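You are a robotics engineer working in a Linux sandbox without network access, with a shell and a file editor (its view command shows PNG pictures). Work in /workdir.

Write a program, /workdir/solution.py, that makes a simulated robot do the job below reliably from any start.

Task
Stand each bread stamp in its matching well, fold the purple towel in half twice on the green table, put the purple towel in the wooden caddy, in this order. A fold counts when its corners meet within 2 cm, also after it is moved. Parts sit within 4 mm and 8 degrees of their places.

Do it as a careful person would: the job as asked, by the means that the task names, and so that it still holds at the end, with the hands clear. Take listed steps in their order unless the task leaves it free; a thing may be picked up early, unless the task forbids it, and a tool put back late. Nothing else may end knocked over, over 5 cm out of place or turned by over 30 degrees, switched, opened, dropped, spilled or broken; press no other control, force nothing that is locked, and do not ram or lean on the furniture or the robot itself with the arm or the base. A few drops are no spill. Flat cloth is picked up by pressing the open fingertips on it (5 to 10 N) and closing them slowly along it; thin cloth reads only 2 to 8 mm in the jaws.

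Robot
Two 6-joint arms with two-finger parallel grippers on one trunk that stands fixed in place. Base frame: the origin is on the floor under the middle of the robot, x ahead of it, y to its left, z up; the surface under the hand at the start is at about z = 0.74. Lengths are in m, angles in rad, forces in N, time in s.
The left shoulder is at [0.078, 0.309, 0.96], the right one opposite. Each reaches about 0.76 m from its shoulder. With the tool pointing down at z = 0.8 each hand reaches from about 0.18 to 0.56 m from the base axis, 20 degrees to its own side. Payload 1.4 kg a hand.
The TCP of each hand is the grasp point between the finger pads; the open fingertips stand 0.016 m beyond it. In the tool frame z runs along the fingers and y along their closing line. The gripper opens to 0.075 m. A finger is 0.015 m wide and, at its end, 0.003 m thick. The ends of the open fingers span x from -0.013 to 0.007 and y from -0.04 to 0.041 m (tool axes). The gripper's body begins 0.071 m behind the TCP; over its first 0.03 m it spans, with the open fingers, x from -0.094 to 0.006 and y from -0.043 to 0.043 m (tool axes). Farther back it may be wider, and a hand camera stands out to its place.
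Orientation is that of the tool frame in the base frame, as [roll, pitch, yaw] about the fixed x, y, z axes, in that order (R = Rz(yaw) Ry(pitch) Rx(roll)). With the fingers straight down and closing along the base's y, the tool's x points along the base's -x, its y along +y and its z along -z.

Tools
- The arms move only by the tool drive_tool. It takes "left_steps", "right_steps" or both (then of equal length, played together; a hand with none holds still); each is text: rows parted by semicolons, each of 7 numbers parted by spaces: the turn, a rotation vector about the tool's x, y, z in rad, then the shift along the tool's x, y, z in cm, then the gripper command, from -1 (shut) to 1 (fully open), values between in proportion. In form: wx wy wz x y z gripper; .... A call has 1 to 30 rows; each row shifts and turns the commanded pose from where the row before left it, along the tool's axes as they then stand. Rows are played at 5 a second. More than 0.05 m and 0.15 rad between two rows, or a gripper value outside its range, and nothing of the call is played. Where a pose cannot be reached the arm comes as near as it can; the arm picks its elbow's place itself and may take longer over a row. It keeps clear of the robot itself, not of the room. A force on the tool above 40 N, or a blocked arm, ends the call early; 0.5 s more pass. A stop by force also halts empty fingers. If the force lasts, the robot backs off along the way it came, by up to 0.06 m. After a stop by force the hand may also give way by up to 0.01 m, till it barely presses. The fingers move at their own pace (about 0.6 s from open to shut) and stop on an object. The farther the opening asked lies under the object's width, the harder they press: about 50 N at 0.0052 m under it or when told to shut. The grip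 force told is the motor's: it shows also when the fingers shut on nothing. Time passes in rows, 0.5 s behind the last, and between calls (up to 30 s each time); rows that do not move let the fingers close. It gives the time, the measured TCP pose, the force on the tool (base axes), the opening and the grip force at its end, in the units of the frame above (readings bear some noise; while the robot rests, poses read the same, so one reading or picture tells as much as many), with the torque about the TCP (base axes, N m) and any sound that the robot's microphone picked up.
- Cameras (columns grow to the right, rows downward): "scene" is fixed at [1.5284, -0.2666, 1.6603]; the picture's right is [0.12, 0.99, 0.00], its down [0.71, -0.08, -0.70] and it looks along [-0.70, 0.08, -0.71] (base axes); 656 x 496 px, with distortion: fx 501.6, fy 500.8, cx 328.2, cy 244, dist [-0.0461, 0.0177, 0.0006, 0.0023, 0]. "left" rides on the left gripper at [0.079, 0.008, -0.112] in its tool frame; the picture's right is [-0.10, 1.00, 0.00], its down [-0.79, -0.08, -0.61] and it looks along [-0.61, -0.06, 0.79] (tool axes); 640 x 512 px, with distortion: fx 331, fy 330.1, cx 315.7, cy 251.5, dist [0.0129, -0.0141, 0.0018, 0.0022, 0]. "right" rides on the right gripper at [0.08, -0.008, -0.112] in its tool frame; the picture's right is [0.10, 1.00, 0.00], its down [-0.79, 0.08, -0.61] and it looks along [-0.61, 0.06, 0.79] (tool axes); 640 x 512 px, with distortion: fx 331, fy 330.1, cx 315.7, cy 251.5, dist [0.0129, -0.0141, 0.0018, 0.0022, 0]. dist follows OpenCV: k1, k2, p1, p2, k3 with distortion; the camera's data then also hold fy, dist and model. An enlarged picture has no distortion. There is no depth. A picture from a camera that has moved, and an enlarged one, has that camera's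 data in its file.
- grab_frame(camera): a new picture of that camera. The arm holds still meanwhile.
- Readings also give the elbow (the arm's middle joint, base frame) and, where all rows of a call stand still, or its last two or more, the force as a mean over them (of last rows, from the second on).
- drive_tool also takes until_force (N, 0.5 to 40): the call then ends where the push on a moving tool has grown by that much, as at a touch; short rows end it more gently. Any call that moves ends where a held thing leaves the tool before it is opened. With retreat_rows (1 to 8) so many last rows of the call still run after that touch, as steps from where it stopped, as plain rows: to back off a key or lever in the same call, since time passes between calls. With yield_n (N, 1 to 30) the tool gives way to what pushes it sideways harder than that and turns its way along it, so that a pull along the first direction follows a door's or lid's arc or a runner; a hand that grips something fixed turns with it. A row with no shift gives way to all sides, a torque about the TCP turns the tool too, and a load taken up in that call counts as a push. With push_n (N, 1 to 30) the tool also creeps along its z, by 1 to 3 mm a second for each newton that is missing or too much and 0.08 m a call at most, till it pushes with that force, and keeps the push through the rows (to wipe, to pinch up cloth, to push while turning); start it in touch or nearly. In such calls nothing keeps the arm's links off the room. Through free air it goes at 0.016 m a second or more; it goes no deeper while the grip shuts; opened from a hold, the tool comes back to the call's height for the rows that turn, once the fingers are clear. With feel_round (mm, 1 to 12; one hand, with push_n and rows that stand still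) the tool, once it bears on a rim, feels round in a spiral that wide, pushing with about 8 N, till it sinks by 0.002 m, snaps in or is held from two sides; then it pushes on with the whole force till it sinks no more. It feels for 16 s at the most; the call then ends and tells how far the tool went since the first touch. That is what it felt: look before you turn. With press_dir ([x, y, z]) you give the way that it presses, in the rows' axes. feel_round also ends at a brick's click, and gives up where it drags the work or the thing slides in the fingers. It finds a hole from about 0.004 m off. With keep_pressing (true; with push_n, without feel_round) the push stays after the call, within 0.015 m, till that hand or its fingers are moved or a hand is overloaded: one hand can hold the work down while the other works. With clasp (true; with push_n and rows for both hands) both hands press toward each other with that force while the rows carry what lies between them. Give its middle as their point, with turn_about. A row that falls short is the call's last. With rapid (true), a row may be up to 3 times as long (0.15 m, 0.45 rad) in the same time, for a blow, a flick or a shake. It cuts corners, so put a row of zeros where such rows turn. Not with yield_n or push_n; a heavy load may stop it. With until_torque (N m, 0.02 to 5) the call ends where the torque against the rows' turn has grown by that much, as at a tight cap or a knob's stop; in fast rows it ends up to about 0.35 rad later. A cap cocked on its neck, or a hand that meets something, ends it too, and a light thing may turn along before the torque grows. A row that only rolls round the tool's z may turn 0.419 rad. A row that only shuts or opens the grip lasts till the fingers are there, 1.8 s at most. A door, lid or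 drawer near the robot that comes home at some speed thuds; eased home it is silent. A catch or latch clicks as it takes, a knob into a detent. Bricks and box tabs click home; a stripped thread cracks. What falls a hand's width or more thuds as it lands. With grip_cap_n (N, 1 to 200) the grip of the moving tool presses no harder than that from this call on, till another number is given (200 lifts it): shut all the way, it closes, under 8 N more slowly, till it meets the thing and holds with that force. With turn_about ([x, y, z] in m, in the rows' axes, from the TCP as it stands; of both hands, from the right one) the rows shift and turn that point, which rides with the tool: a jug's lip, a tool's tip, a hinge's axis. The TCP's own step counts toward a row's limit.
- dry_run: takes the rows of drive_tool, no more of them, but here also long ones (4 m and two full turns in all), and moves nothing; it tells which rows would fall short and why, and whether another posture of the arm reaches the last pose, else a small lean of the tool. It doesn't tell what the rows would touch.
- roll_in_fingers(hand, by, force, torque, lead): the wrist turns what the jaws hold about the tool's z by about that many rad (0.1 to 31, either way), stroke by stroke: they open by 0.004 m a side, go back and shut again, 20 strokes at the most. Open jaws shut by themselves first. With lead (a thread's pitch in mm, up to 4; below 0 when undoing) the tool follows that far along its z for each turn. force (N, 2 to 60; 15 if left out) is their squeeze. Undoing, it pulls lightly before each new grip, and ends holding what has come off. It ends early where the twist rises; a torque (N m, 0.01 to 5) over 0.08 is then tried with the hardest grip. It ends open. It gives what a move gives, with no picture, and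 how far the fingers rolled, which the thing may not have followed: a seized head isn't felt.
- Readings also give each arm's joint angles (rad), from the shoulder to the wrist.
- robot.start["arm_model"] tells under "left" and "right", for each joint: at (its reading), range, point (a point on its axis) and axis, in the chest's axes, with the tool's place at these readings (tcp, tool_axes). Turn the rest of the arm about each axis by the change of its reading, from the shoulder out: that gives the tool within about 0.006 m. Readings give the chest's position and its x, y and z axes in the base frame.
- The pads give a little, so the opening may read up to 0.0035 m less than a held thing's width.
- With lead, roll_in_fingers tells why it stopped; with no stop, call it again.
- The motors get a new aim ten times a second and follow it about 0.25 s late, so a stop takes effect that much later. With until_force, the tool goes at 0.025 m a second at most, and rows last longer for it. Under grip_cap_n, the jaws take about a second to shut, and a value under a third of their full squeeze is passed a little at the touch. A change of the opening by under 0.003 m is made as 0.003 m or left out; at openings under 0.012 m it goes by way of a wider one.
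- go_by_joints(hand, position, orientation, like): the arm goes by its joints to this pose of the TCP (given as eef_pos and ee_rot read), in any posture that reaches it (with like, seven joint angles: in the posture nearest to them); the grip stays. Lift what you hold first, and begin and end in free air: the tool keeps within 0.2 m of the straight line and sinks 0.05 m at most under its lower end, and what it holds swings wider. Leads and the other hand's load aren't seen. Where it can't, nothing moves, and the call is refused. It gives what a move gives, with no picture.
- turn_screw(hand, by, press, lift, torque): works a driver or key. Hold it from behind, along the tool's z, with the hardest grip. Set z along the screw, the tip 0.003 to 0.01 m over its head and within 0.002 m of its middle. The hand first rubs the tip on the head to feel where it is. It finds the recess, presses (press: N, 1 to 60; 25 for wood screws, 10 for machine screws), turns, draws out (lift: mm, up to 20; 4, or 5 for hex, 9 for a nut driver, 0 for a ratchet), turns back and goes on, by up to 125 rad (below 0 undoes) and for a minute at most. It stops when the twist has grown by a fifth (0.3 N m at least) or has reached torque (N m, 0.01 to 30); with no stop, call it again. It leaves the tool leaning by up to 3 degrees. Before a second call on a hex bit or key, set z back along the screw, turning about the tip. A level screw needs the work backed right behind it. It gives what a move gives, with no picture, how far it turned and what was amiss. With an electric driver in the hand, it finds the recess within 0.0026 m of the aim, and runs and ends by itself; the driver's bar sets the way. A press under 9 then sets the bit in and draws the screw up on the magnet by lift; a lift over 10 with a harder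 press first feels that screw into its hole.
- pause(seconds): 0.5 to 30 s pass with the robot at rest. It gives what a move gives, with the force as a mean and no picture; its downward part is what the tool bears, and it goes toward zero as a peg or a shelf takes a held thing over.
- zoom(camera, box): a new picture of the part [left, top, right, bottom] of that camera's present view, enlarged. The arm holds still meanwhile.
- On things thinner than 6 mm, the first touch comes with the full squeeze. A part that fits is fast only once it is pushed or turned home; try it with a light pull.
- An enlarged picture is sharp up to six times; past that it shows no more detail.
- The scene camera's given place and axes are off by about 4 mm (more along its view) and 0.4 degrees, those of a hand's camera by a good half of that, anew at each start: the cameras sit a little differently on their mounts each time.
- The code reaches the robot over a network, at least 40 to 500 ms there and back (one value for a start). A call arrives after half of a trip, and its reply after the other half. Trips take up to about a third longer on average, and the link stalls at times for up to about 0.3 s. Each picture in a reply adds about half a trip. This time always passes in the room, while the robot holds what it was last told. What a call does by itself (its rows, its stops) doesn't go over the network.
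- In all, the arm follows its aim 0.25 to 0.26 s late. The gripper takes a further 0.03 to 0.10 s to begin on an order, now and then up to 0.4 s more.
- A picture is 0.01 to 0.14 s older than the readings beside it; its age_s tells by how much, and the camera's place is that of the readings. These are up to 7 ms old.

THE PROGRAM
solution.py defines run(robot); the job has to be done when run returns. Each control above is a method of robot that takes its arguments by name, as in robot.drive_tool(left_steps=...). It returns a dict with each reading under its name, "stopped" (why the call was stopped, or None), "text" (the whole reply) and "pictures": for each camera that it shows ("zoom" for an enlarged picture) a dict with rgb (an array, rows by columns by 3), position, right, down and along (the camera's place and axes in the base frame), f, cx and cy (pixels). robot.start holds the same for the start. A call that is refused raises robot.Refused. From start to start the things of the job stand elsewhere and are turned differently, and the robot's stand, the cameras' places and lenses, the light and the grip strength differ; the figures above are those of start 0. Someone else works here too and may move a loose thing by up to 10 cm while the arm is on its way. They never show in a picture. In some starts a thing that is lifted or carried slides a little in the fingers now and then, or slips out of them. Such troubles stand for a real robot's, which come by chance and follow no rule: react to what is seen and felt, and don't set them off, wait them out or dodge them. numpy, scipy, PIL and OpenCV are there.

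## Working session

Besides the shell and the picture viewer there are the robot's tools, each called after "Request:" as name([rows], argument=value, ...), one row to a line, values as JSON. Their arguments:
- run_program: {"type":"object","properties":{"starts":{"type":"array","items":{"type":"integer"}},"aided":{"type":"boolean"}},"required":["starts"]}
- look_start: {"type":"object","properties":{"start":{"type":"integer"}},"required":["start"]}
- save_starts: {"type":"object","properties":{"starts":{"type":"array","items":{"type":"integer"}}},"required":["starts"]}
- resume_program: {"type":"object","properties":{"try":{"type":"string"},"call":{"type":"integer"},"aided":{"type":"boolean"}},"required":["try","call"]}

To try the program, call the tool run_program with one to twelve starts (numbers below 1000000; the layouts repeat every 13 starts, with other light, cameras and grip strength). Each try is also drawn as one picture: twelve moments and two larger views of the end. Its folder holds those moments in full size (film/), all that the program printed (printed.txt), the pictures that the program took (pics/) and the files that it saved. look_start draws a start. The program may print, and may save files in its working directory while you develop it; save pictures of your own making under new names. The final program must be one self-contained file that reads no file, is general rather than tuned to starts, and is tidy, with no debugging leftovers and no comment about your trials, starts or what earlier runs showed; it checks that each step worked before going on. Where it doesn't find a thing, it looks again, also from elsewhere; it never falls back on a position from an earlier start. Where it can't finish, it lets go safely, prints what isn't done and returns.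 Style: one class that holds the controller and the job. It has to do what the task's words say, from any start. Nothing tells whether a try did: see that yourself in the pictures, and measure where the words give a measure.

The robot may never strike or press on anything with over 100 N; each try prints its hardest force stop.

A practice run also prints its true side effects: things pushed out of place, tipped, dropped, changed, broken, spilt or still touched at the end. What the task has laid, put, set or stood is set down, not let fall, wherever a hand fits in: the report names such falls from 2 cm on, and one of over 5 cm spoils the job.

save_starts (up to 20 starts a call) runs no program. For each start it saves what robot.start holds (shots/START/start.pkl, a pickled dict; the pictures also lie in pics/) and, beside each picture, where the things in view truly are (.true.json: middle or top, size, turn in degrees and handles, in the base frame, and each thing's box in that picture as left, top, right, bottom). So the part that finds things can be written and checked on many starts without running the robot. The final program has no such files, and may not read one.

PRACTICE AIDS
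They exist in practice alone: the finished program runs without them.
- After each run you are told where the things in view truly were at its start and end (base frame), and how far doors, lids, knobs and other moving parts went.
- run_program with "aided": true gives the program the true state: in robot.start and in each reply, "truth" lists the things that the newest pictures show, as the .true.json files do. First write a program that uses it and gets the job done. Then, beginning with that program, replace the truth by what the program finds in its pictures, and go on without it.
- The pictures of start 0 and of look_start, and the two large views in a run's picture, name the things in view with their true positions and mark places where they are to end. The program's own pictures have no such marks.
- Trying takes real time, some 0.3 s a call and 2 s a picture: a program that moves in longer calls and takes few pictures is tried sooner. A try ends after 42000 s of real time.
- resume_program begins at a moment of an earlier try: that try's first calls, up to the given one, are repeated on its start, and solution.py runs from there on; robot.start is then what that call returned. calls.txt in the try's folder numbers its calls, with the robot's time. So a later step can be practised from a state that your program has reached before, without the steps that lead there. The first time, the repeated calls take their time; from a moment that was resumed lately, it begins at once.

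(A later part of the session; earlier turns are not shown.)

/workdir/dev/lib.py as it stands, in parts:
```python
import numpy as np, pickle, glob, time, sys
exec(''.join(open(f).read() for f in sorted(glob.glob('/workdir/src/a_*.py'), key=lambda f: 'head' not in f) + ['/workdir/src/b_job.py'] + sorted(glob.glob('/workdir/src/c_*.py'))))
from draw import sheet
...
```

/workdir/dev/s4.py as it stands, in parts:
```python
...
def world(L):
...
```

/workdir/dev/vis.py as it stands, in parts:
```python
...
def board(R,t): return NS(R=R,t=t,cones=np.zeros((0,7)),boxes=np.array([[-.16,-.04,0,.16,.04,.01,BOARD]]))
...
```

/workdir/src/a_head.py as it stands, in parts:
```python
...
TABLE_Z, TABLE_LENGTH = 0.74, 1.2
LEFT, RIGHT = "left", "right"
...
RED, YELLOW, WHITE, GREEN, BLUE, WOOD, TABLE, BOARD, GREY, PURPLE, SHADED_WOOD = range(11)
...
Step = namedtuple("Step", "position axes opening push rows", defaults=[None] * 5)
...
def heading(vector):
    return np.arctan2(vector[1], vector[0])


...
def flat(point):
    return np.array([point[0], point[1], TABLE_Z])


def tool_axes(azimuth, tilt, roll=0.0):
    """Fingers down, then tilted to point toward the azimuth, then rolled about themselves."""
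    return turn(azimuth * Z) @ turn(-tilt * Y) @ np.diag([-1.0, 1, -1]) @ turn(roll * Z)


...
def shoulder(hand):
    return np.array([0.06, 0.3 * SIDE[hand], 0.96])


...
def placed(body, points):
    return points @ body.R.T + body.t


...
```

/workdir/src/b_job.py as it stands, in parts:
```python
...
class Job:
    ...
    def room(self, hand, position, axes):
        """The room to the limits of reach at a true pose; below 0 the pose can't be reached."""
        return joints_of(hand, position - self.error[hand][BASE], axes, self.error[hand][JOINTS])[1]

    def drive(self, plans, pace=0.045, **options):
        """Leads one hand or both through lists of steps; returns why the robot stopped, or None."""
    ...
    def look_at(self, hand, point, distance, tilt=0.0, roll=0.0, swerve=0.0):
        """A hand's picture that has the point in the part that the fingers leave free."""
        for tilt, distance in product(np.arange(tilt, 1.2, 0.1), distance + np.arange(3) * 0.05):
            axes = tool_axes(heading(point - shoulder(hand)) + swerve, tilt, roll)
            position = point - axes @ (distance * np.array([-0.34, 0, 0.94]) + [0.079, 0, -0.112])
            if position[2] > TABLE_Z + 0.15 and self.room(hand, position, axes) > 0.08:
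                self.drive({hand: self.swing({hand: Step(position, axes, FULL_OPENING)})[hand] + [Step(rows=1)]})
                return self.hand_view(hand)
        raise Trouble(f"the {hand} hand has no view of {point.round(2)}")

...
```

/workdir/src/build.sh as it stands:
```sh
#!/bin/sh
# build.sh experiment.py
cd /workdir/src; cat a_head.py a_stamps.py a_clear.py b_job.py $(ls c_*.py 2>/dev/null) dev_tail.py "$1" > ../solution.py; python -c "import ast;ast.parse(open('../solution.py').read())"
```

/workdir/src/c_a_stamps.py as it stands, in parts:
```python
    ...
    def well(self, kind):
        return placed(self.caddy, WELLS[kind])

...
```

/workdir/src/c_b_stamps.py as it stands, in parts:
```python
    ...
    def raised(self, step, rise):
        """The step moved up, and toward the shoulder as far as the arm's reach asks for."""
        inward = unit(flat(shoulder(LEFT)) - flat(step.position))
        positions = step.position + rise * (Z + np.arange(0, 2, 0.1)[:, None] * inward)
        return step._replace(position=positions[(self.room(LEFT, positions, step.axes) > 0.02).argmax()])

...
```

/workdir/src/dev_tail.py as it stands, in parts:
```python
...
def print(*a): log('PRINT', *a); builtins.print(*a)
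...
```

```bash
cd /workdir; cat src/c_a_stamps.py src/c_b_stamps.py
```

```text
    # ---- planning the moves of the stamps

    def bodies(self, without=None):
        return [self.caddy, self.board] + [stamp for kind, stamp in self.stamps.items() if kind != without]

    def well(self, kind):
        return placed(self.caddy, WELLS[kind])

    def in_well(self, stamp):
        miss = stamp.t - self.well(stamp.kind)
        return np.hypot(*miss[:2]) < 0.008 and abs(miss[2]) < 0.008 and stamp.R[2, 2] > 0.985

    def pose_costs(self, positions, axes, opening, bodies):
        """How tight, in reach and in space, these poses of the left hand are, along with the ways to and from them."""
        shifts = 0 * Z, 0.03 * Z, 0.03 * backing(axes), HOVER * backing(axes)
        room, gap = np.min([self.room(LEFT, positions + shift, axes) for shift in shifts], 0), np.full(len(axes), 0.02)
        for shift in shifts:
            open_ = (room > 0.03) & (gap > 0.003)
            gap[open_] = np.minimum(gap[open_], hand_gaps((positions + shift)[open_], axes[open_], opening, bodies))
        return np.where((room > 0.03) & (gap > 0.003), 4 * (0.25 - room).clip(0) + 150 * (0.011 - gap).clip(0), np.inf)

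    def grasps(self, stamp):
        """The ways to take a stamp, cheapest first: of each sort, tilt and side the best. A firm one suits to stand it up."""
        way, radius = stamp.R[:, 2], HEAD_RADIUS[stamp.kind]
        angles = np.array(list(product(np.radians(np.arange(-35, 59, 3)), np.arange(36) * np.pi / 18)))
        axes = np.array([tool_axes(heading(way) + azimuth, tilt) for tilt, azimuth in angles])
        sorts = [(0, 0.066, 0, 0.048, True)]  # cost, place along the stamp, height over its axis, opening, firm
        if way[2] > 0.7:
            axes = axes_along(way) @ axes
        else:
            sorts += [(0.3, 0.052, 0, 0.048, True), (0.3, 0.066, 0, 0.07, False), (1, 0.018, 0, 0.075, False), (3, 0.016, 0.4 * radius, 0.075, False)]
        skew, floor, found = abs(np.arcsin(axes[:, :, 1] @ way)), stamp.t[2] + lowest_point(stamp.kind, way), []
        for cost, along, height, opening, firm in sorts:
            positions = placed(stamp, along * Z) + height * Z - axes @ ([0.006, 0, 0.013] if height else [-0.003, 0, 0])
            positions[:, 2] = np.maximum(positions[:, 2], floor + 0.002 - 0.016 * axes[:, 2, 2] + 0.008 * abs(axes[:, 2, 0]))
            some = np.flatnonzero(skew < (0.01 if firm else 0.9 if along > 0.03 else 0.4))
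            slant = np.arccos(-axes[some, :, 2] @ way) if firm and way[2] <= 0.7 else angles[some, 0]
            costs = cost + 2 * skew[some] + 0.8 * abs(slant - 0.35) + self.pose_costs(positions[some], axes[some], opening, self.bodies())
            groups = angles[some, 0] + 10 * (way[2] <= 0.7) * (np.cos(angles[some, 1]) > 0)
            for group in set(groups[costs < np.inf]):
                best = np.where(groups == group, costs, np.inf).argmin()
                found.append(Record(cost=costs[best], step=Step(positions[some[best]], axes[some[best]], opening), firm=firm, along=along))
        return sorted(found, key=lambda grasp: grasp.cost)

    def placings(self, stamp, step, goals, upright):
        """The cheapest ways to set a stamp, held as by this step, on one of the goals: standing, or else lying."""
        way = stamp.R[:, 2]
        wanted = Z if upright else resting_way(stamp.kind, heading(way))
        spins = np.array([turn(angle * Z) for angle in np.arange(-18, 18) * np.pi / 18] * len(goals))
        turns, goals = spins @ axes_along(wanted) @ axes_along(way).T, np.repeat(goals, 36, 0)
        origins = goals - 0.046 * turns @ way * [1, 1, 0] - lowest_point(stamp.kind, wanted) * Z
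        positions, axes = origins + turns @ (step.position - stamp.t), turns @ step.axes
        costs = self.pose_costs(positions, axes, step.opening, self.bodies(stamp.kind))
        costs += 0.15 * abs(self.joints(LEFT, positions, axes) - self.joints(LEFT, *step[:2])).max(1)
        if not upright:  # lying across the way from the shoulder, and not far from it, a stamp is easily stood up
            out = goals - flat(shoulder(LEFT))
            costs += 10 * abs(np.linalg.norm(out, axis=1) - 0.42) + abs((unit(out) * (turns @ way)).sum(1))
        return [Record(cost=costs[i], step=Step(positions[i], axes[i], 0.0), goal=goals[i], stamp=stamp_body(stamp.kind, turns[i] @ stamp.R, origins[i]))
                for i in np.argsort(costs)[:6] if costs[i] < np.inf]

    def free_spots(self, kind):
        """Places on the table, left of the caddy, with room for a stamp and the hand."""
        spots = table_grid(self.table_corner + [0.22, TABLE_LENGTH - 0.25, 0], (0.15, 0.18), 0.03, 0).reshape(-1, 3)
        rings = spots[:, None] + np.array([reach * level(angle) + height * Z for reach in (0, 0.025, 0.05) for angle in range(6) for height in (0.008, 0.02)])
        spots = spots[gaps(rings, self.bodies(kind)).min(1) > 0.006]
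        return spots[np.argsort(abs(np.linalg.norm(spots - flat(shoulder(LEFT)), axis=1) - 0.42))[:12]]

    def standing_move(self, stamp, goals):
        """The cheapest move that stands a stamp on one of the goals, or None."""
        best = None
        for grasp in self.grasps(stamp):
            if grasp.firm and (best is None or grasp.cost < best.cost):
                for placing in self.placings(stamp, grasp.step, goals, True)[:1]:
                    if best is None or grasp.cost + placing.cost < best.cost:
                        best = Record(cost=grasp.cost + placing.cost, stamp=stamp, grasp=grasp, goals=placing.goal[None], upright=True)
        return best

    def fetching_move(self, stamp, spots):
        """The move that lays a stamp where it can best be stood up, or None."""
        choices = [(grasp.cost + placing.cost, grasp, placing) for grasp in self.grasps(stamp)[:8]
                   for placing in self.placings(stamp, grasp.step, spots, False)[:1]]
        for cost, grasp, placing in sorted(choices, key=lambda choice: choice[0]):
            return Record(cost=cost, stamp=stamp, grasp=grasp, goals=spots, upright=False)
        return None

    def move_for(self, stamp, stage):
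        """A stamp's move into its well (stage 0), to stand on the table (1) or to lie within easy reach (2)."""
        goals = self.free_spots(stamp.kind) if stage else self.well(stamp.kind)[None]
        move = len(goals) and (self.fetching_move if stage == 2 else self.standing_move)(stamp, goals)
        if move:
            move.stage = stage
            move.cost += 2 * stage - 0.15 * stamp.kind
        return move

    def next_move(self, stamps):
        """The best move among these stamps; the far wells come first, as nearer stamps would hide them."""
        moves = []
        for stage in range(3):
            if min([move.cost for move in moves], default=np.inf) > 2 * stage:
                moves += filter(None, [self.move_for(stamp, stage) for stamp in stamps if stage < 2 or stamp.R[2, 2] <= 0.7])
        if not moves:
            raise Trouble("there is no way to take the " + " or the ".join(STAMP_NAMES[stamp.kind] for stamp in stamps) + " stamp")
        return min(moves, key=lambda move: move.cost)

    # ---- handling the stamps

    def follow_caddy(self, scene):
        """Finds the caddy anew if a view from the scene camera no longer shows it at its place."""
        score = best_shift(scene, self.caddy, 0)[1]
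        moved = Record(**vars(self.caddy))
        align_flat([scene], moved)
        self.note(caddy_score=score, moved=moved.t - self.caddy.t)
        if score < 0.3:
            self.find_caddy()
        elif np.linalg.norm(moved.t - self.caddy.t) > 0.002:
            self.caddy = moved

    def in_its_well(self, kind):
        return stamp_body(kind, np.eye(3), self.well(kind))

    def survey(self):
        """Finds the caddy, the board and every stamp, looking from more sides while one is missing."""
        middle = placed(self.caddy, np.array([0.04, 0.17, 0.03]))
        views, self.stamps = [self.scene_view(middle, 0.78)], {}
        self.follow_caddy(views[0])
        self.board = board_body(*find_rectangle(views[0], (BOARD, WHITE, WOOD), (0.16, 0.04), TABLE_Z + 0.01, [self.caddy]))
        align_flat(views, self.board, others=[self.caddy])

        def on_table(points):
            return (points[:, 0] > self.table_corner[0] - 0.02) & (abs(points - middle) < [0.38, 0.4, 1]).all(1)

        def beside_caddy(points):
            return on_table(points) & ~covers(self.caddy, points)

        for point, swerve, allowed in ((self.board.t - 0.02 * Y, 1.2, beside_caddy), (self.well(WHITE), 1.2, on_table), (middle, -0.6, on_table)):
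            views.append(self.look_at(LEFT, flat(point) + 0.03 * Z, 0.36, 0.4, swerve=swerve))
            self.fix_view(views[-1])
            for kind in (RED, BLUE, GREEN, WHITE, YELLOW):
                if kind not in self.stamps:
                    seated = self.in_its_well(kind)
                    seated.score = score_stamp(views, seated, self.bodies(), (3, 2))
                    stamp = find_stamp(views, kind, self.bodies(), allowed)
                    self.note(kind=kind, score=stamp.score, seated=seated.score, off=seated.t - self.well(kind))
                    if seated.score > max(0.12, 0.5 * stamp.score) and self.in_well(seated):
                        self.stamps[kind] = self.in_its_well(kind)
                    elif stamp.score > 0.3:
                        let_rest(views, stamp, self.bodies())
                        self.stamps[kind] = stamp
            if len(self.stamps) == len(WELLS):
                break

    def fix_view(self, view, others=()):
        """Corrects the camera of a hand's picture by the caddy; returns whether that is seen well enough."""
        axes, origin = view.R, view.t
        fit = align_camera(view, self.caddy, 16, (0.02, 0.004), others)
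        self.note(caddy=fit.share, count=fit.count, values=fit.values)
        if fit.share < 0.45 or fit.count < 100:
            view.R, view.t = axes, origin
        return view.t is not origin

    def go(self, *steps, pace=0.035):
        """Leads the left hand through steps that nothing should stop."""
        stop = self.drive({LEFT: steps}, pace)
        if stop:
            raise Trouble(f"the left hand was stopped: {stop}")

    def settle(self, step, back, within):
        """Brings the tool to a step from a little way back, till it truly rests there.

        The soft joints stop short by their friction, but alike each time that they come the same way.
        """
        for tries in range(4):
            self.go(step._replace(position=step.position + back, rows=2), step, pace=0.015)
            (position, axes), goal = self.pose(LEFT), self.goal[LEFT]
            miss = (position - goal.position) * [1, 1, 0.4]
            if tries == 3 or np.linalg.norm(miss) + 0.05 * np.linalg.norm(turn_between(axes, goal.axes)) < within:
                return
            self.trim[LEFT] = self.trim[LEFT] + (0.9 - 0.15 * tries) * (self.joints(LEFT, *goal[:2]) - self.joints(LEFT, position, axes)).clip(-0.04, 0.04)

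    def raised(self, step, rise):
        """The step moved up, and toward the shoulder as far as the arm's reach asks for."""
        inward = unit(flat(shoulder(LEFT)) - flat(step.position))
        positions = step.position + rise * (Z + np.arange(0, 2, 0.1)[:, None] * inward)
        return step._replace(position=positions[(self.room(LEFT, positions, step.axes) > 0.02).argmax()])

    def travel(self, end):
        """Leads the left hand, with the stamp that it may hold, to a step by the lowest way that keeps clear."""
        self.trim[LEFT], start = np.zeros(6), self.goal[LEFT]
        end = end._replace(opening=start.opening if end.opening is None else end.opening, push=0.0)
        bodies, routes = self.bodies(self.held and self.held.kind), []
        for top in min(start.position[2], end.position[2]) + np.arange(0.01, 0.2, 0.02):
            up, down = (self.raised(step, max(0, top - step.position[2])) for step in (start, end))
            corners = [start, up, *self.sweep(LEFT, up, down), end]
            poses = [between(*pair, part) for pair in zip(corners, corners[1:]) for part in np.linspace(0, 1, 7)[1:]]
            positions, axes = np.array([pose.position for pose in poses]), np.array([pose.axes for pose in poses])
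            gap = hand_gaps(positions, axes, end.opening if self.held is None else self.width(LEFT), bodies)
            if self.held:
                gap = np.minimum(gap, gaps(positions[:, None] + stamp_points(self.held) @ axes.transpose(0, 2, 1), bodies).min(1))
            away = np.minimum(*(np.linalg.norm(positions - step.position, axis=1) for step in (start, end)))
            lack = (np.minimum(0.014, 0.3 * away) - gap).max() + 10 * max(0, -self.room(LEFT, positions, axes).min())
            routes.append((max(lack, 0) + 0.001 * top, corners))
            if lack <= 0:
                break
        self.note(routes=len(routes), lack=lack)
        self.go(*min(routes, key=lambda route: route[0])[1][1:], pace=0.028 if self.held else 0.035)

    def see_held(self, view, reaches=(10, 5, 3, 2)):
        """Notes how the stamp sits in the hand, from a picture; returns it as it hangs in the room."""
        pose = self.pose(LEFT)
        stamp = carried(self.held, HAND, pose)
        fit = align_stamp([view], stamp, self.bodies(stamp.kind), reaches, 0.002, 0.1)
        self.note(held=fit.share, count=fit.count, values=fit.values)
        if fit.share < 0.3 or fit.count < 30:
            raise Trouble(f"the {STAMP_NAMES[stamp.kind]} stamp is not seen in the hand")
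        self.held = carried(stamp, pose, HAND)
        return stamp

    def take(self, stamp, grasp):
        """Looks at a stamp from close by, grips it where it is now and lifts it."""
        step, others = grasp.step, self.bodies(stamp.kind)
        self.travel(step._replace(position=step.position + HOVER * backing(step.axes)))
        view, seen = self.hand_view(LEFT), stamp_body(stamp.kind, stamp.R, stamp.t)
        seen.t = seen.t + view.R[:, :2] @ best_shift(view, seen, 20, others)[0] / view.K[0, 0] * np.linalg.norm(seen.t - view.t)
        fit = align_stamp([view], seen, others, (6, 4, 2), 0.002, 0.05)
        let_rest([view], seen, others)
        self.note(seen=fit.share, count=fit.count, shift=seen.t - stamp.t, way=seen.R[:, 2])
        if fit.share < 0.45 or seen.R[:, 2] @ stamp.R[:, 2] < 0.97:
            raise Trouble(f"the {STAMP_NAMES[stamp.kind]} stamp is not where it was")
        self.stamps[stamp.kind] = seen
        spin = turn(np.cross(stamp.R[:, 2], seen.R[:, 2]))
        position, axes = seen.t + spin @ (step.position - stamp.t), spin @ step.axes
        self.settle(Step(position + 0.012 * backing(axes), axes), 0.03 * backing(axes), 0.003)
        self.go(Step(position))
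        self.held = carried(seen, self.pose(LEFT), HAND)
        self.held.t[1] -= placed(self.held, grasp.along * Z)[1]
        self.go(Step(opening=0.0), Step(rows=1))
        if self.width(LEFT) < 0.012:
            self.held = None
            raise Trouble(f"the fingers missed the {STAMP_NAMES[stamp.kind]} stamp")
        self.trim[LEFT] = np.zeros(6)
        self.go(self.raised(self.goal[LEFT], 0.035), pace=0.018)

    def put(self, goals, upright, opening):
        """Carries the stamp over one of the goals, aims it there by the hand's picture and sets it down."""
        stamp = self.see_held(self.hand_view(LEFT))
        placings = self.placings(stamp, Step(*self.pose(LEFT), opening), goals, upright)
        if not placings:
            raise Trouble(f"the {STAMP_NAMES[stamp.kind]} stamp sits badly in the hand")
        step, goal, into_well = placings[0].step, placings[0].goal, covers(self.caddy, placings[0].goal)
        rise = 0.023 if into_well else 0.008
        self.travel(self.raised(step, rise + 0.012))
        for _ in range(5):
            position, axes = self.pose(LEFT)
            if upright:
                view, up = self.hand_view(LEFT), Z
                stamp = self.see_held(view)
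                if into_well:
                    goal, up = self.see_well(view, stamp)
                spin = turn(np.cross(stamp.R[:, 2], up))
                step = Step(goal + spin @ (position - stamp.t), spin @ axes)
                self.note(fix=step.position + rise * Z - position, spin=turn_between(axes, step.axes))
            self.settle(step._replace(position=step.position + rise * Z), 0.02 * Z, 0.0013 if into_well else 0.004)
            if np.linalg.norm(turn_between(axes, step.axes)) < 0.12:
                self.go(Step(step.position + 0.004 * Z), Step(step.position - 0.004 * Z), pace=0.008)
                self.note(over=self.pose(LEFT)[0] - step.position)
                if self.pose(LEFT)[0][2] < step.position[2] + 0.007:
                    return self.release(opening)
                self.go(self.raised(step, rise + 0.015))
        raise Trouble(f"the {STAMP_NAMES[stamp.kind]} stamp does not go down at its place")

    def see_well(self, view, stamp):
        """The bottom of a stamp's well and the way up from it, as seen from the hand that holds the stamp."""
        fixed = Record(**vars(view))
        if not self.fix_view(fixed, [stamp, *self.bodies(stamp.kind)[1:]]):
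            raise Trouble("the caddy is not where it was")
        caddy = carried(self.caddy, (fixed.t, fixed.R), (view.t, view.R))
        return placed(caddy, WELLS[stamp.kind]), caddy.R[:, 2]

    def release(self, opening):
        """Lets go of the stamp, backs off and checks that it stays as it was set."""
        stamp, (position, axes) = carried(self.held, HAND, self.pose(LEFT)), self.goal[LEFT][:2]
        kind, into_well = stamp.kind, np.linalg.norm(stamp.t - self.well(stamp.kind)) < 0.015
        self.stamps[kind], self.held = self.in_its_well(kind) if into_well else stamp, None
        self.go(Step(opening=opening), Step(position + 0.03 * backing(axes)), Step(position + HOVER * backing(axes)), pace=0.018)
        view, stamp, others = self.hand_view(LEFT), Record(**vars(self.stamps[kind])), self.bodies(kind)
        if into_well:
            self.fix_view(view, self.bodies()[1:])
        fit = align_stamp([view], stamp, others, (10, 5, 3, 2), 0.002, 0.05)
        self.note(left=fit.share, count=fit.count, values=fit.values, well=stamp.t - self.well(kind))
        if fit.share < 0.35 or into_well and not self.in_well(stamp):
            raise Trouble(f"the {STAMP_NAMES[kind]} stamp did not stay as it was set")
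        if not into_well:
            let_rest([view], stamp, others)
            self.stamps[kind] = stamp

    def clear_left_hand(self):
        """Sets down what the left hand may still hold, opens it and lifts it clear."""
        for upright in (True, False):
            if self.held and self.width(LEFT) > 0.012:
                with suppress(Trouble):
                    self.put(self.free_spots(self.held.kind), upright, 0.06)
        if self.held and self.width(LEFT) > 0.012:
            self.drive({LEFT: [Step(self.goal[LEFT].position - 0.15 * Z)]}, until_force=8)
        self.held, self.trim[LEFT], (position, axes) = None, np.zeros(6), self.goal[LEFT][:2]
        step = Step(position + 0.04 * backing(axes), axes)
        self.drive({LEFT: [Step(opening=max(0.048, self.goal[LEFT].opening)), step, self.raised(step, max(0, TABLE_Z + 0.19 - step.position[2]))]}, 0.025)

    def stand_stamps(self):
        """Brings every stamp into its well, and looks at all of them again after a mishap and at the end."""
        for _ in range(8):
            try:
                self.survey()
                if len(self.stamps) == len(WELLS) and all(map(self.in_well, self.stamps.values())):
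                    return self.park(LEFT)
                for _ in range(12):
                    waiting = [stamp for stamp in self.stamps.values() if not self.in_well(stamp)]
                    if waiting:
                        move = self.next_move(waiting)
                        self.take(move.stamp, move.grasp)
                        self.put(move.goals, move.upright, move.grasp.step.opening)
            except Trouble as trouble:
                print(f"Looking again: {trouble}.")
            self.clear_left_hand()
        raise Trouble("not every stamp stands in its well")
```

```bash
cd /workdir; cat src/c_towel.py src/dev_tail.py src/e53.py src/e48.py; cat dev/s4.py
```

```text
    # ---- handling cloth

    def tip(self, hand):
        return fingertips(*self.pose(hand))

    def cloth_axes(self, hand, points, across, least=0.0):
        """The most upright tool whose jaws close level along a direction and that reaches all the points."""
        choices = []
        for sign, tilt in product((1, -1), np.arange(-0.6, 0.61, 0.05)):
            axes = tool_axes(heading(sign * across) - np.pi / 2, tilt)
            room = min(self.room(hand, *tips_at(point, axes)[:2]) for point in points)
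            choices.append((abs(tilt - least) + 20 * max(0, 0.08 - room) + 0.05 * abs(joints_of(hand, points[0], axes)[0][5]), room, axes))
        _, room, axes = min(choices, key=lambda choice: choice[0])
        return axes if room > 0.02 else None

    def leaning(self, hand, point, axes, way, *rest, **named):
        """The step to a point with the fingers leaned toward a way as little as the arm's reach allows."""
        for lean in np.arange(0, 1.2, 0.02):
            step = tips_at(point, turn(lean * np.cross(way, Z)) @ axes, *rest, **named)
            if self.room(hand, *step[:2]) > 0.06:
                return step
        raise Trouble(f"the {hand} hand can't reach {point.round(2)}")

    def reaching(self, hand, point, axes, *rest, **named):
        return self.leaning(hand, point, axes, unit(flat(point) - flat(shoulder(hand))), *rest, **named)

    def pinch(self, spots, axes, gap, inward=np.zeros(3), rise=0.0):
        """Presses the open fingertips on the cloth and closes them along it; returns where they hold it.

        At an edge, the outer finger slides on the table to catch every layer, while the one that lies
        inward, higher by rise, stays still so that the layers don't slide on each other.
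        """
        ways = {hand: level(heading(axes[hand][:, 1])) * np.sign(axes[hand][:, 1] @ inward) for hand in spots}
        aims, misses, push = dict(spots), dict.fromkeys(spots, 0), 4 if rise else 7

        def at(hand, height, opening, *rest):
            lean = turn(min(0.2, rise / max(opening, 0.02)) * np.cross(ways[hand], Z))
            return tips_at(aims[hand] + height * Z + ways[hand] * (gap - opening) / 2, lean @ axes[hand], opening, *rest)

        for _ in range(3):
            aims = {hand: aims[hand] - misses[hand] for hand in spots}
            self.drive({hand: [at(hand, 0.015, gap, 0), at(hand, 0.006, gap), at(hand, -0.001, gap, 4, 2)] for hand in spots})
            misses = {hand: flat(self.tip(hand)) - spots[hand] for hand in spots}
            self.note(misses=list(misses.values()))
            if max(abs(misses[hand] @ axes[hand][:, 1]) for hand in spots) < (0.004 if rise else 0.0025):
                break
        aims = {hand: aims[hand] + 0.008 * ways[hand] for hand in spots}
        for opening in np.linspace(gap, 0.017, 4 if rise else 2)[1:]:
            if self.drive({hand: [Step(push=push), at(hand, -0.001, opening, push, 3 if rise else 6)] for hand in spots}):
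                continue
            for hand in spots:
                lag = (gap - self.width(hand)) / 2 - (self.tip(hand) - spots[hand] - misses[hand]) @ ways[hand]
                aims[hand] = aims[hand] + np.clip(lag, -0.01, 0.01) * ways[hand]
                self.note(lag=lag, z=self.tip(hand)[2])
        self.drive({hand: [at(hand, -0.001, 0.0, push, 2), Step(rows=2)] for hand in spots})
        for _ in range(3):
            weak = [hand for hand in spots if self.reading[hand + "_grip_force"] < 20]
            if weak:
                self.drive({hand: [Step(opening=self.width(hand) + 0.004), Step(opening=0.0), Step(rows=2)] for hand in weak})
        self.note(planned=[spots[hand] + misses[hand] + ways[hand] * gap / 2 for hand in spots], got=[self.tip(hand) for hand in spots], w=[self.width(hand) for hand in spots])
        return {hand: flat(self.tip(hand)) for hand in spots}

    def edge_grip(self, hand, edge, gap):
        """Spot, axes and azimuth for a pinch on a far edge: as square to it and as upright as the arm allows."""
        choices = []
        for azimuth, tilt in product(np.radians(np.arange(50, 91, 2.5)), np.arange(-0.6, 0.7, 0.05)):
            way, axes = level(azimuth + np.pi / 2), tool_axes(azimuth, tilt)
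            spot = edge + 0.008 * X + gap / 2 * way
            room = min(self.room(hand, *tips_at(spot + along * way + 0.012 * Z, turn(lean * np.cross(way, Z)) @ axes)[:2])
                       for along, lean in ((0, 0), (0, 0.09), (gap / 2 - 0.012, 0.2), (gap / 2, 0.2)))
            choices.append((0.4 * abs(tilt - 0.45 * (hand == RIGHT)) - azimuth + 20 * max(0, 0.1 - room), spot, axes, azimuth))
        return min(choices, key=lambda choice: choice[0])[1:]

    def find_towel(self):
        """The flat towel's middle and the direction of its short sides, from its far edge."""
        middle = self.table_corner + [0.2, 0.28, 0]
        view = self.scene_view(middle, 0.75)
        points = towel_points(view, middle)
        if len(points) < 0.5 * TOWEL_WIDTH * TOWEL_LENGTH * 1e6:
            raise Trouble("the towel is not seen lying open")
        far_left, far_right = corner_of(points, X + Y), corner_of(points, X - Y)
        along = unit(far_left - far_right)
        across = np.cross(along, Z)
        whole = np.linalg.norm(far_left - far_right) > TOWEL_LENGTH - 0.015
        far = (far_left + far_right) / 2 if whole else far_left - TOWEL_LENGTH / 2 * along
        return Record(view=view, middle=far - TOWEL_WIDTH / 2 * across, across=across, along=along, whole=whole, points=points)

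    def folded_points(self, middle, width):
        points = towel_points(self.scene_view(middle, width), middle, 0.003)
        if len(points) < 0.12 * TOWEL_WIDTH * TOWEL_LENGTH * 1e6:
            raise Trouble("the towel is not seen where it was laid")
        return points

    def drag_towel(self, towel, shift):
        """Slides the towel, with the right hand's open fingers pressed on the side that leads."""
        spots = [towel.middle + (TOWEL_LENGTH / 2 - 0.05) * np.sign(shift @ towel.along) * towel.along + part * towel.across
                 for part in np.arange(-0.11, 0.111, 0.01)]
        for spot in sorted(spots, key=lambda spot: -unit(spot - towel.middle) @ shift):
            axes = self.cloth_axes(RIGHT, [spot + 0.03 * Z, spot + shift + 0.03 * Z], towel.along)
            if min(spot[0], spot[0] + shift[0]) > self.table_corner[0] + 0.035 and axes is not None:
                break
        else:
            raise Trouble("the towel can't be slid within reach")
        self.drive(self.swing({RIGHT: tips_at(spot + 0.04 * Z, axes, 0.05)}))
        self.drive({RIGHT: [tips_at(spot + 0.005 * Z, axes), tips_at(spot - 0.002 * Z, axes, push=5, rows=2),
                            tips_at(spot + shift - 0.002 * Z, axes), Step(rows=1), Step(push=0), tips_at(spot + shift + 0.04 * Z, axes)]}, pace=0.03)
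        self.park(RIGHT)

    def towel_within_reach(self):
        """Slides the towel till both hands reach its long middle line; returns it with their spots and axes."""
        for _ in range(4):
            towel = self.find_towel()
            spots = {hand: towel.middle + SIDE[hand] * HALF_SPAN * towel.along for hand in SIDE}
            axes = {hand: self.cloth_axes(hand, [spots[hand] + 0.03 * Z], towel.across) for hand in SIDE}
            if towel.whole and all(one is not None and one[2, 2] < -0.86 for one in axes.values()):
                return towel, spots, axes
            goal = flat([self.table_corner[0] + 0.075 + HALF_SPAN * abs(towel.along[0]),
                         self.caddy.t[1] - 0.165 - TOWEL_LENGTH / 2 * towel.along[1] - TOWEL_WIDTH / 2 * abs(towel.across[1])])
            self.drag_towel(towel, np.maximum(goal - towel.middle, [-0.07, -1, 0]))
        raise Trouble("the towel does not come within reach")

    def fold_lengthwise(self):
        """Lifts the towel by its long middle line, so that the halves hang together, and draws it back onto the table."""
        towel, spots, axes = self.towel_within_reach()
        self.drive(self.swing({hand: tips_at(spots[hand] + 0.03 * Z, axes[hand], 0.04) for hand in SIDE}))
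        spots = {hand: spots[hand] + cloth_shift(self.hand_view(hand), towel.view, spots[hand])[0] for hand in SIDE}
        self.pinch(spots, axes, 0.04)
        edge = flat([self.table_corner[0], self.caddy.t[1] - 0.41])

        def held(hand, ahead, height, *rest, **named):
            straight = turn(-heading(towel.across) * Z) @ axes[hand]
            return tips_at(edge + [ahead, SIDE[hand] * HALF_SPAN, height], straight, *rest, **named)

        self.drive({hand: [tips_at(spots[hand] + 0.02 * Z, axes[hand], push=0, rows=2), held(hand, towel.middle[0] - edge[0] - 0.06, 0.13),
                           held(hand, -0.03, 0.17), held(hand, -0.03, 0.05)] for hand in SIDE}, pace=0.03)
        self.drive({hand: [held(hand, 0.09, 0.035), held(hand, 0.16, 0.015), held(hand, 0.172, 0.012, 0.024, rows=2),
                           held(hand, 0.19, 0.012, rows=2), held(hand, 0.18, 0.065)] for hand in SIDE}, pace=0.02)
        self.park(*SIDE)

    def fold_across(self):
        """Takes the strip by its left end, draws it up toward the caddy and lays that end on the other one."""
        middle = flat([self.table_corner[0] + 0.1, self.caddy.t[1] - 0.41])
        points = self.folded_points(middle, 0.6)
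        seen_corner = corner_of(points, Y - X)
        spot = seen_corner + [0.072, -0.014, 0]
        axes = self.cloth_axes(RIGHT, [spot, spot + 0.08 * Z], Y)
        self.drive(self.swing({RIGHT: tips_at(spot + [-0.04, 0, 0.08], axes, 0.048)}))
        points = towel_points(self.hand_view(RIGHT), spot, 0.003)
        corner = corner_of(points, Y - X)
        bite = self.pinch({RIGHT: border_of(points, corner + 0.072 * X, Y) - 0.014 * Y}, {RIGHT: axes}, 0.048, -Y, 0.004)[RIGHT]
        top = np.array([bite[0], self.caddy.t[1] - 0.065, TABLE_Z + 0.185])
        self.drive({RIGHT: [tips_at(bite + 0.02 * Z, axes, push=0, rows=2), self.leaning(RIGHT, top, axes, Y)]}, pace=0.025)
        tail = corner_of(self.folded_points(flat(top) - 0.2 * Y, 0.45), -X - Y) + corner - seen_corner
        end = tail + (corner - bite) * [-1, 1, 0] - [0.008, 0.009, 0]
        self.note(seen_corner=seen_corner, corner=corner, bite=bite, tail=tail, end=end)

        def laid(back, height, lean, *rest, **named):
            return self.leaning(RIGHT, end + [0, back, height], turn(lean * X) @ tool_axes(0, 0.1), X, *rest, **named)

        self.drive({RIGHT: [laid(0.13, 0.125, 0.4), laid(0.05, 0.055, 0.7), laid(0, 0.012, 0.95), Step(rows=1)]}, pace=0.022)
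        self.drive({RIGHT: [laid(0.005, 0.02, 0.95, 0.025, rows=2), Step(rows=1), laid(-0.05, 0.03, 0.95, rows=3), laid(-0.09, 0.1, 0.6)]})
        self.park(RIGHT)

    def stow_towel(self):
        """Hangs the folded towel from both hands by its closed long edge, turns it and drapes it into the caddy."""
        points = self.folded_points(flat([self.table_corner[0] + 0.1, self.caddy.t[1] - 0.3]), 0.45)
        middle, gap = flat(points.mean(0)), 0.068
        ends = {hand: border_of(points, middle + 0.04 * X, SIDE[hand] * Y) for hand in SIDE}
        edges = {hand: border_of(points, ends[hand] - inset * Y, X) for hand, inset in ((LEFT, 0.043), (RIGHT, -0.035))}
        breadth = edges[RIGHT][0] - border_of(points, edges[RIGHT], -X)[0]
        self.drive(self.swing({hand: tips_at(*self.edge_grip(hand, edges[hand] + [0, -0.02 * (hand == LEFT), 0.06], gap)[:2], FULL_OPENING) for hand in SIDE}))
        spots, axes, azimuths = {}, {}, {}
        for hand in SIDE:
            self.note(scene=edges[hand], end=ends[hand])
            points = towel_points(self.hand_view(hand), edges[hand], 0.005)
            edges[hand] = border_of(points, edges[hand], X)
            spots[hand], axes[hand], azimuths[hand] = self.edge_grip(hand, edges[hand], gap)
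            self.note(hand=edges[hand], end=border_of(points, edges[hand] - 0.04 * X, SIDE[hand] * Y), axes=axes[hand][:, 2], az=azimuths[hand])
        grips = self.pinch(spots, axes, gap, -X, 0.0035)
        here = flat([np.mean([grips[hand][0] for hand in SIDE]), np.mean([ends[hand][1] for hand in SIDE])])
        hang = breadth - (edges[RIGHT][0] - here[0])
        self.note(grips=list(grips.values()), here=here, hang=hang)
        quarter = heading(self.caddy.R[:, 0]) - np.pi / 2

        def held(hand, place, height, part, *rest, **named):
            spin = turn(part * quarter * Z)
            lean = turn(0.75 * (hand == RIGHT) * min(1, 1.5 * part) * Y)
            upright = spin @ lean @ tool_axes(azimuths[hand], 0.45 * (hand == RIGHT))
            return self.reaching(hand, place + spin @ (grips[hand] - here + 0.004 * SIDE[hand] * Y) + height * Z, upright, *rest, **named)

        def inside(x, y):
            return placed(self.caddy, np.array([x, y, 0]))

        self.drive({hand: [self.reaching(hand, grips[hand] + 0.02 * Z, axes[hand], push=0, rows=2), held(hand, here + [-0.02, 0.01, 0], 0.08, 0.04),
                           held(hand, here + [-0.04, 0.02, 0], hang + 0.06, 0.15)] for hand in SIDE}, pace=0.03)
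        self.peek(here + [-0.04, 0, 0.07], "up")
        self.drive({hand: [held(hand, inside(-0.09, -0.16), hang + 0.08, 0.5), held(hand, inside(-0.04, -0.04), hang + 0.07, 0.85),
                           held(hand, inside(-0.012, 0.032), hang + 0.05, 1)] for hand in SIDE}, pace=0.03)
        self.peek(inside(0, 0.04) + 0.07 * Z, "over")
        last = 0.026 - 0.95 * hang
        drape = (0.03, hang + 0.024), (0.0, hang + 0.002), (last + 0.027, 0.066), (last, 0.032)
        self.drive({hand: [held(hand, inside(-0.012, y), height, 1) for y, height in drape] for hand in SIDE}, pace=0.018)
        self.peek(inside(0, -0.03), "laid")
        self.drive({hand: [held(hand, inside(-0.012, last - 0.015), 0.045, 1, 0.04, rows=2), held(hand, inside(-0.012, last - 0.05), 0.06, 1),
                           held(hand, inside(-0.04, last - 0.05) + 0.04 * SIDE[hand] * Y, 0.15, 0.8)] for hand in SIDE}, pace=0.03)
        self.park(RIGHT)
        self.park(LEFT)

import builtins, os, pickle, time
np.set_printoptions(precision=4, suppress=True, linewidth=170)
def log(*a):
    with open('log.txt', 'a') as f: builtins.print(*a, file=f)
def things(r): return {t['name'] + ('_top' if 'top' in t else ''): t for t in r.get('truth', [])}
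def start_no(): return int(os.getcwd().split('start')[-1].split('_')[0])
class Spy:
    def __init__(s, robot): s.r = robot; s.start = robot.start; s.Refused = robot.Refused; s.truth = things(robot.start); s.n = 0; s.pics = []
    def __getattr__(s, name):
        def call(**kw):
            r = getattr(s.r, name)(**kw); s.n += 1; s.truth.update(things(r)); s.last = r
            x = [l for l in r['text'].split('\n') if not l.startswith(('left_', 'right_', 'chest', 'clock', 'left joints', 'right joints'))]
            if x and name == 'drive_tool': log('  TEXT', s.n, ' '.join(x)[:300])
            return r
        return call
class Dev(Job):
    def __init__(s, robot):
        super().__init__(Spy(robot))
    def drive(s, *a, **k):
        r = super().drive(*a, **k)
        if s.overview is not None: s.save()
        return r
    def show(s, *hands, tag=''):
        for h in hands:
            p, R = s.pose(h); g, G = s.goal[h][:2]
            dq = joints_of(h, *s.read_pose(h))[0] - joints_of(h, *s.aim[h])[0]
            log(tag, '#%d' % s.robot.n, h[0], 't', s.reading['clock'], p, 'err', ((p - g) * 1000).round(1), np.degrees(G @ turn_between(G, R)).round(1), 'dq', (dq * 1000).round(), 'F', s.reading[h + '_force'], 'w', s.width(h), s.reading[h + '_grip_force'])
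    def towel(s, tag=''):
        t = s.robot.truth['purple towel']
        C = np.array(t['own_corners']); D = np.linalg.norm(C[:, None] - C[None], axis=2)
        log('TOWEL', tag, '#%d' % s.robot.n, C.round(3).tolist(), 'd01,02,03,12,13,23', (D[np.triu_indices(4, 1)] * 1000).round(), 'top', t['top_z'], 'open', t['lies_open'])
        return C
    def save(s, name='state.pkl'):
        pickle.dump({k: v for k, v in s.__dict__.items() if k not in ('robot', 'reading', 'fit_log') and not k.startswith('overview')} | dict(goal={h: tuple(g) for h, g in s.goal.items()}, overview=Record(K=s.overview.K, R=s.overview.R, t=s.overview.t, image=np.zeros((*s.overview.image.shape[:2], 0)))), open('%03d_' % s.robot.n + name, 'wb'))
    def load(s, f):
        d = pickle.load(open(f, 'rb')); s.__dict__.update(d)
        s.goal = {h: Step(*g) for h, g in d['goal'].items()}; s.overview.image = np.zeros((496, 656, 0))
    def z(s, p, w=0.6, tag=''):
        s.scene_view(np.array(p, float), w); return s.towel(tag)

def dry(j, plans):
    aim, goal = dict(j.aim), dict(j.goal)
    k = {h + '_steps': ';'.join(j.row_to(h, s._replace(opening=0.0)) for s in plans[h]) for h in plans}
    j.aim, j.goal = aim, goal
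    return j.robot.dry_run(**k)
Dev.note = lambda s, **k: log('  note', '#%d' % s.robot.n, ' '.join(f'{a} {np.round(b, 4)}' for a, b in k.items()))
def _peek(s, p, tag, w=0.4):
    s.z(p, w, tag); log('    widths', s.width(LEFT), s.width(RIGHT))
Dev.peek = _peek
def _folded_points(s, middle, width):
    P = Job.folded_points(s, middle, width); s.towel('seen'); s.save(); return P
Dev.folded_points = _folded_points
def _find_towel(s):
    T = Job.find_towel(s); C = s.towel('flat'); log('   found', T.middle, C.mean(0), heading(T.across), T.whole); return T
Dev.find_towel = _find_towel
def _calibrate(s):
    Job.calibrate(s); s.off = s.caddy.t - s.robot.truth['wooden caddy']['centre']; s.off[2] = 0; s.save()
    log('CAL off', s.off, 'yaw', heading(s.caddy.R[:, 0]), 'corner', s.table_corner, 'chi', (s.fit_log.fun[39:] ** 2).mean().round(2), len(s.fit_log.fun), *[(s.error[h] * 1000).round().astype(int) for h in SIDE])
Dev.calibrate = _calibrate
def true_mid(s, kind):
    t = s.robot.truth.get(STAMP_NAMES[kind] + ' bread stamp')
    return (np.array(t['centre']) + s.off, t['tilt']) if t else (np.zeros(3), None)
def report(s, tag, stamp):
    c, tilt = true_mid(s, stamp.kind)
    log('   ', tag, '#%d' % s.robot.n, 't', s.reading['clock'], 'kind', stamp.kind, 'est-true', ((placed(stamp, 0.046 * Z) - c) * 1000).round(1), 'tilt', round(np.degrees(np.arccos(min(1, stamp.R[2, 2]))), 1), tilt, 'true-well', ((c - 0.046 * Z - s.well(stamp.kind)) * 1000).round(1), 'w', s.width(LEFT))
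def keep(s, view, tag):
    v = Record(**{k: x for k, x in vars(view).items() if k not in ('chance', 'image')}, rgb=np.uint8(view.image.clip(0, 255).round()))
    pickle.dump(dict(view=v, truth=dict(s.robot.truth), off=getattr(s, 'off', None), caddy=s.caddy, board=s.board, stamps=s.stamps, held=s.held, pose=s.pose(LEFT), corner=s.table_corner), open('%03d_%s.view' % (s.robot.n, tag), 'wb'))
    return view
Dev.hand_view = lambda s, hand: keep(s, Job.hand_view(s, hand), hand)
Dev.scene_view = lambda s, *a: keep(s, Job.scene_view(s, *a), 'scene')
def _survey(s):
    Job.survey(s); b = s.robot.truth['stamp board']
    log('SURVEY board', ((s.board.t - b['centre'] - s.off) * 1000).round(1), np.degrees(heading(s.board.R[:, 0])).round(1), b['yaw'] - 90)
    for st in s.stamps.values(): report(s, 'found', st)
    s.save()
Dev.survey = _survey
def _see_held(s, view, *a):
    st = Job.see_held(s, view, *a); report(s, 'held', st); return st
Dev.see_held = _see_held
def desc(A):
    az = heading(A[:, 1]) - np.pi / 2; return 'az %d tilt %d' % ((np.degrees(az) + 180) % 360 - 180, np.degrees(np.arctan2(A[:, 2] @ level(az), -A[2, 2])))
def _take(s, stamp, grasp):
    log('TAKE #%d' % s.robot.n, stamp.kind, 'cost %.2f' % grasp.cost, grasp.along, desc(grasp.step.axes), 'real %d' % (time.time() - T0)); Job.take(s, stamp, grasp)
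Dev.take = _take
def _release(s, opening):
    k = s.held.kind; log('    release', desc(s.goal[LEFT].axes))
    try: Job.release(s, opening)
    finally:
        if k in s.stamps: report(s, 'SET', s.stamps[k])
    s.save()
Dev.release = _release
T0 = time.time()
def print(*a): log('PRINT', *a); builtins.print(*a)
def _settle(s, *a, **k):
    n = s.robot.n; Job.settle(s, *a, **k); log('    settle', s.robot.n - n, ((s.pose(LEFT)[0] - s.goal[LEFT].position) * 1000).round(1))
Dev.settle = _settle
def run(robot):
    j = Dev(robot); j.calibrate(); j.stand_stamps(); log('real', time.time() - T0)
def run(robot):
    j = Dev(robot); t0 = time.time(); j.calibrate()
    j.fold_lengthwise(); log('real', time.time() - t0)
    j.fold_across(); log('real', time.time() - t0)
    j.stow_towel(); j.peek(j.caddy.t, 'in'); log('real', time.time() - t0)
from lib import *
import json
HEAD={0:{2:100},1:{3:252},2:{1:94},5:{3:3},6:{3:-25,2:86},7:{3:87},9:{4:None},10:{4:7,2:107},11:{3:94},12:{3:78,2:81}}
def world(L):
    T=json.load(open(f'../shots/{L}/pics/000_scene.true.json'))['things']; caddy,board,st=true_things(T)
    for k,a in HEAD.get(L,{}).items():
        if a is not None:
            c=placed(st[k],0.046*Z); w=resting_way(k,np.radians(a)); st[k]=stamp_body(k,axes_along(w),c-0.046*w)
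    if L in (6,10):
        c=placed(st[0],0.046*Z); w=turn(-np.radians(17 if L==6 else 22)*X)@Z; st[0]=stamp_body(0,axes_along(w),c-0.046*w)
    j=Job.__new__(Job); j.error={h:np.zeros(15) for h in SIDE}; j.caddy,j.board,j.stamps=caddy,board,st
    j.table_corner=flat(caddy.t+[-0.2,-0.725,0]); return j
def desc(A): 
    az=heading(A[:,1])-np.pi/2; return 'az %4d tilt %3d'%((np.degrees(az)+180)%360-180,np.degrees(np.arctan2(A[:,2]@level(az),-A[2,2])))
def play(j,verbose=True):
    n=0
    for n in range(14):
        todo=[s for s in j.stamps.values() if not j.in_well(s)]
        if not todo: return n
        t0=time.time()
        try: m=j.next_move(todo)
        except Trouble as e: print('  FAIL',e,[(s.t.round(3),s.R[:,2].round(2)) for s in todo]); return -1
        p=j.placings(m.stamp,m.grasp.step,m.goals,m.upright)[0]
        if verbose: print('  kind',m.stamp.kind,'stage',m.stage,'cost %.2f grasp %.2f'%(m.cost,m.grasp.cost),m.grasp.along,desc(m.grasp.step.axes),'-> %.2f'%p.cost,desc(p.step.axes),p.goal[:2].round(2),'%.1fs'%(time.time()-t0))
        j.stamps[m.stamp.kind]=p.stamp
    return -2
if __name__=='__main__':
  for L in map(int,sys.argv[1:]) if sys.argv[1:] else range(13):
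    print('L',L); play(world(L))
```

```bash
cd /workdir; python - <<'EOF'
import re
p='src/b_job.py'; s=open(p).read()
s=s.replace("""        for tilt, distance in product(np.arange(tilt, 1.2, 0.1), distance + np.arange(3) * 0.05):
""","""        for swerve, tilt, distance in product(swerve * np.linspace(1, 0, 6), np.arange(tilt, 1.2, 0.1), distance + np.arange(3) * 0.05):
""")
open(p,'w').write(s)
p='src/c_b_stamps.py'; s=open(p).read()
old=s[s.index("        self.held, self.trim[LEFT], (position, axes) = None"):s.index("    def stand_stamps")]
new='''        self.held, self.trim[LEFT], step = None, np.zeros(6), self.goal[LEFT]
        steps = [Step(opening=max(0.048, step.opening))]
        if step.position[2] < TABLE_Z + 0.12:
            step = self.raised(step._replace(position=step.position - 0.025 * step.axes[:, 2], opening=None, push=0.0), 0.025)
            steps += [step, self.raised(step, max(0, TABLE_Z + 0.19 - step.position[2]))]
        with suppress(Trouble):
            self.drive({LEFT: steps}, 0.025)

'''
s=s.replace(old,new)
open(p,'w').write(s)
EOF
cat > dev/s5.py <<'EOF'
from s4 import *
for L in (0,1,3,6,7,9):
    j=world(L)
    middle = placed(j.caddy, np.array([0.04, 0.17, 0.03]))
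    for point, swerve0 in ((j.board.t - 0.02 * Y, 1.2), (j.well(WHITE), 1.2), (middle, -0.6)):
        point=flat(point)+0.03*Z
        for swerve, tilt, distance in product(swerve0 * np.linspace(1, 0, 6), np.arange(0.4, 1.2, 0.1), 0.36 + np.arange(3) * 0.05):
            axes = tool_axes(heading(point - shoulder(LEFT)) + swerve, tilt, 0)
            position = point - axes @ (distance * np.array([-0.34, 0, 0.94]) + [0.079, 0, -0.112])
            if position[2] > TABLE_Z + 0.15 and j.room(LEFT, position, axes) > 0.08:
                print(L,point.round(2),round(swerve,2),round(tilt,2),round(distance,2),position.round(2),'cam',(position+axes@[0.079,0,-0.112]).round(2)); break
        else: print(L,'none')
EOF
cd dev; python s5.py
```

```text
0 [0.49 0.28 0.77] 1.2 0.4 0.36 [0.44 0.16 0.96] cam [0.39 0.06 1.03]
0 [0.5  0.2  0.77] 1.2 0.4 0.36 [0.42 0.09 0.96] cam [ 0.36 -0.    1.03]
0 [0.52 0.27 0.77] -0.6 0.4 0.36 [0.42 0.35 0.96] cam [0.33 0.42 1.03]
1 [0.49 0.38 0.77] 1.2 0.4 0.36 [0.47 0.25 0.96] cam [0.44 0.14 1.03]
1 [0.49 0.29 0.77] 1.2 0.4 0.36 [0.44 0.17 0.96] cam [0.4  0.07 1.03]
1 [0.51 0.36 0.77] -0.6 0.4 0.36 [0.4  0.42 0.96] cam [0.29 0.47 1.03]
3 [0.54 0.44 0.77] 0.96 0.4 0.36 [0.5  0.31 0.96] cam [0.46 0.2  1.03]
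3 [0.54 0.34 0.77] 0.96 0.4 0.36 [0.47 0.23 0.96] cam [0.42 0.13 1.03]
3 [0.56 0.41 0.77] -0.6 0.4 0.36 [0.44 0.46 0.96] cam [0.33 0.5  1.03]
6 [0.49 0.33 0.77] 1.2 0.4 0.36 [0.45 0.21 0.96] cam [0.42 0.1  1.03]
6 [0.49 0.24 0.77] 1.2 0.4 0.36 [0.43 0.13 0.96] cam [0.37 0.03 1.03]
6 [0.51 0.31 0.77] -0.6 0.4 0.36 [0.4  0.38 0.96] cam [0.31 0.44 1.03]
7 [0.49 0.38 0.77] 1.2 0.4 0.36 [0.47 0.25 0.96] cam [0.44 0.14 1.03]
7 [0.49 0.3  0.77] 1.2 0.4 0.36 [0.45 0.18 0.96] cam [0.4  0.07 1.03]
7 [0.51 0.37 0.77] -0.6 0.4 0.36 [0.4  0.42 0.96] cam [0.29 0.47 1.03]
9 [0.54 0.38 0.77] 0.96 0.4 0.36 [0.48 0.26 0.96] cam [0.43 0.16 1.03]
9 [0.54 0.29 0.77] 0.96 0.4 0.36 [0.46 0.19 0.96] cam [0.39 0.09 1.03]
9 [0.56 0.36 0.77] -0.6 0.4 0.36 [0.45 0.42 0.96] cam [0.34 0.47 1.03]
```

```bash
cd /workdir; sh src/build.sh e53.py
```

```text
(no output)
```

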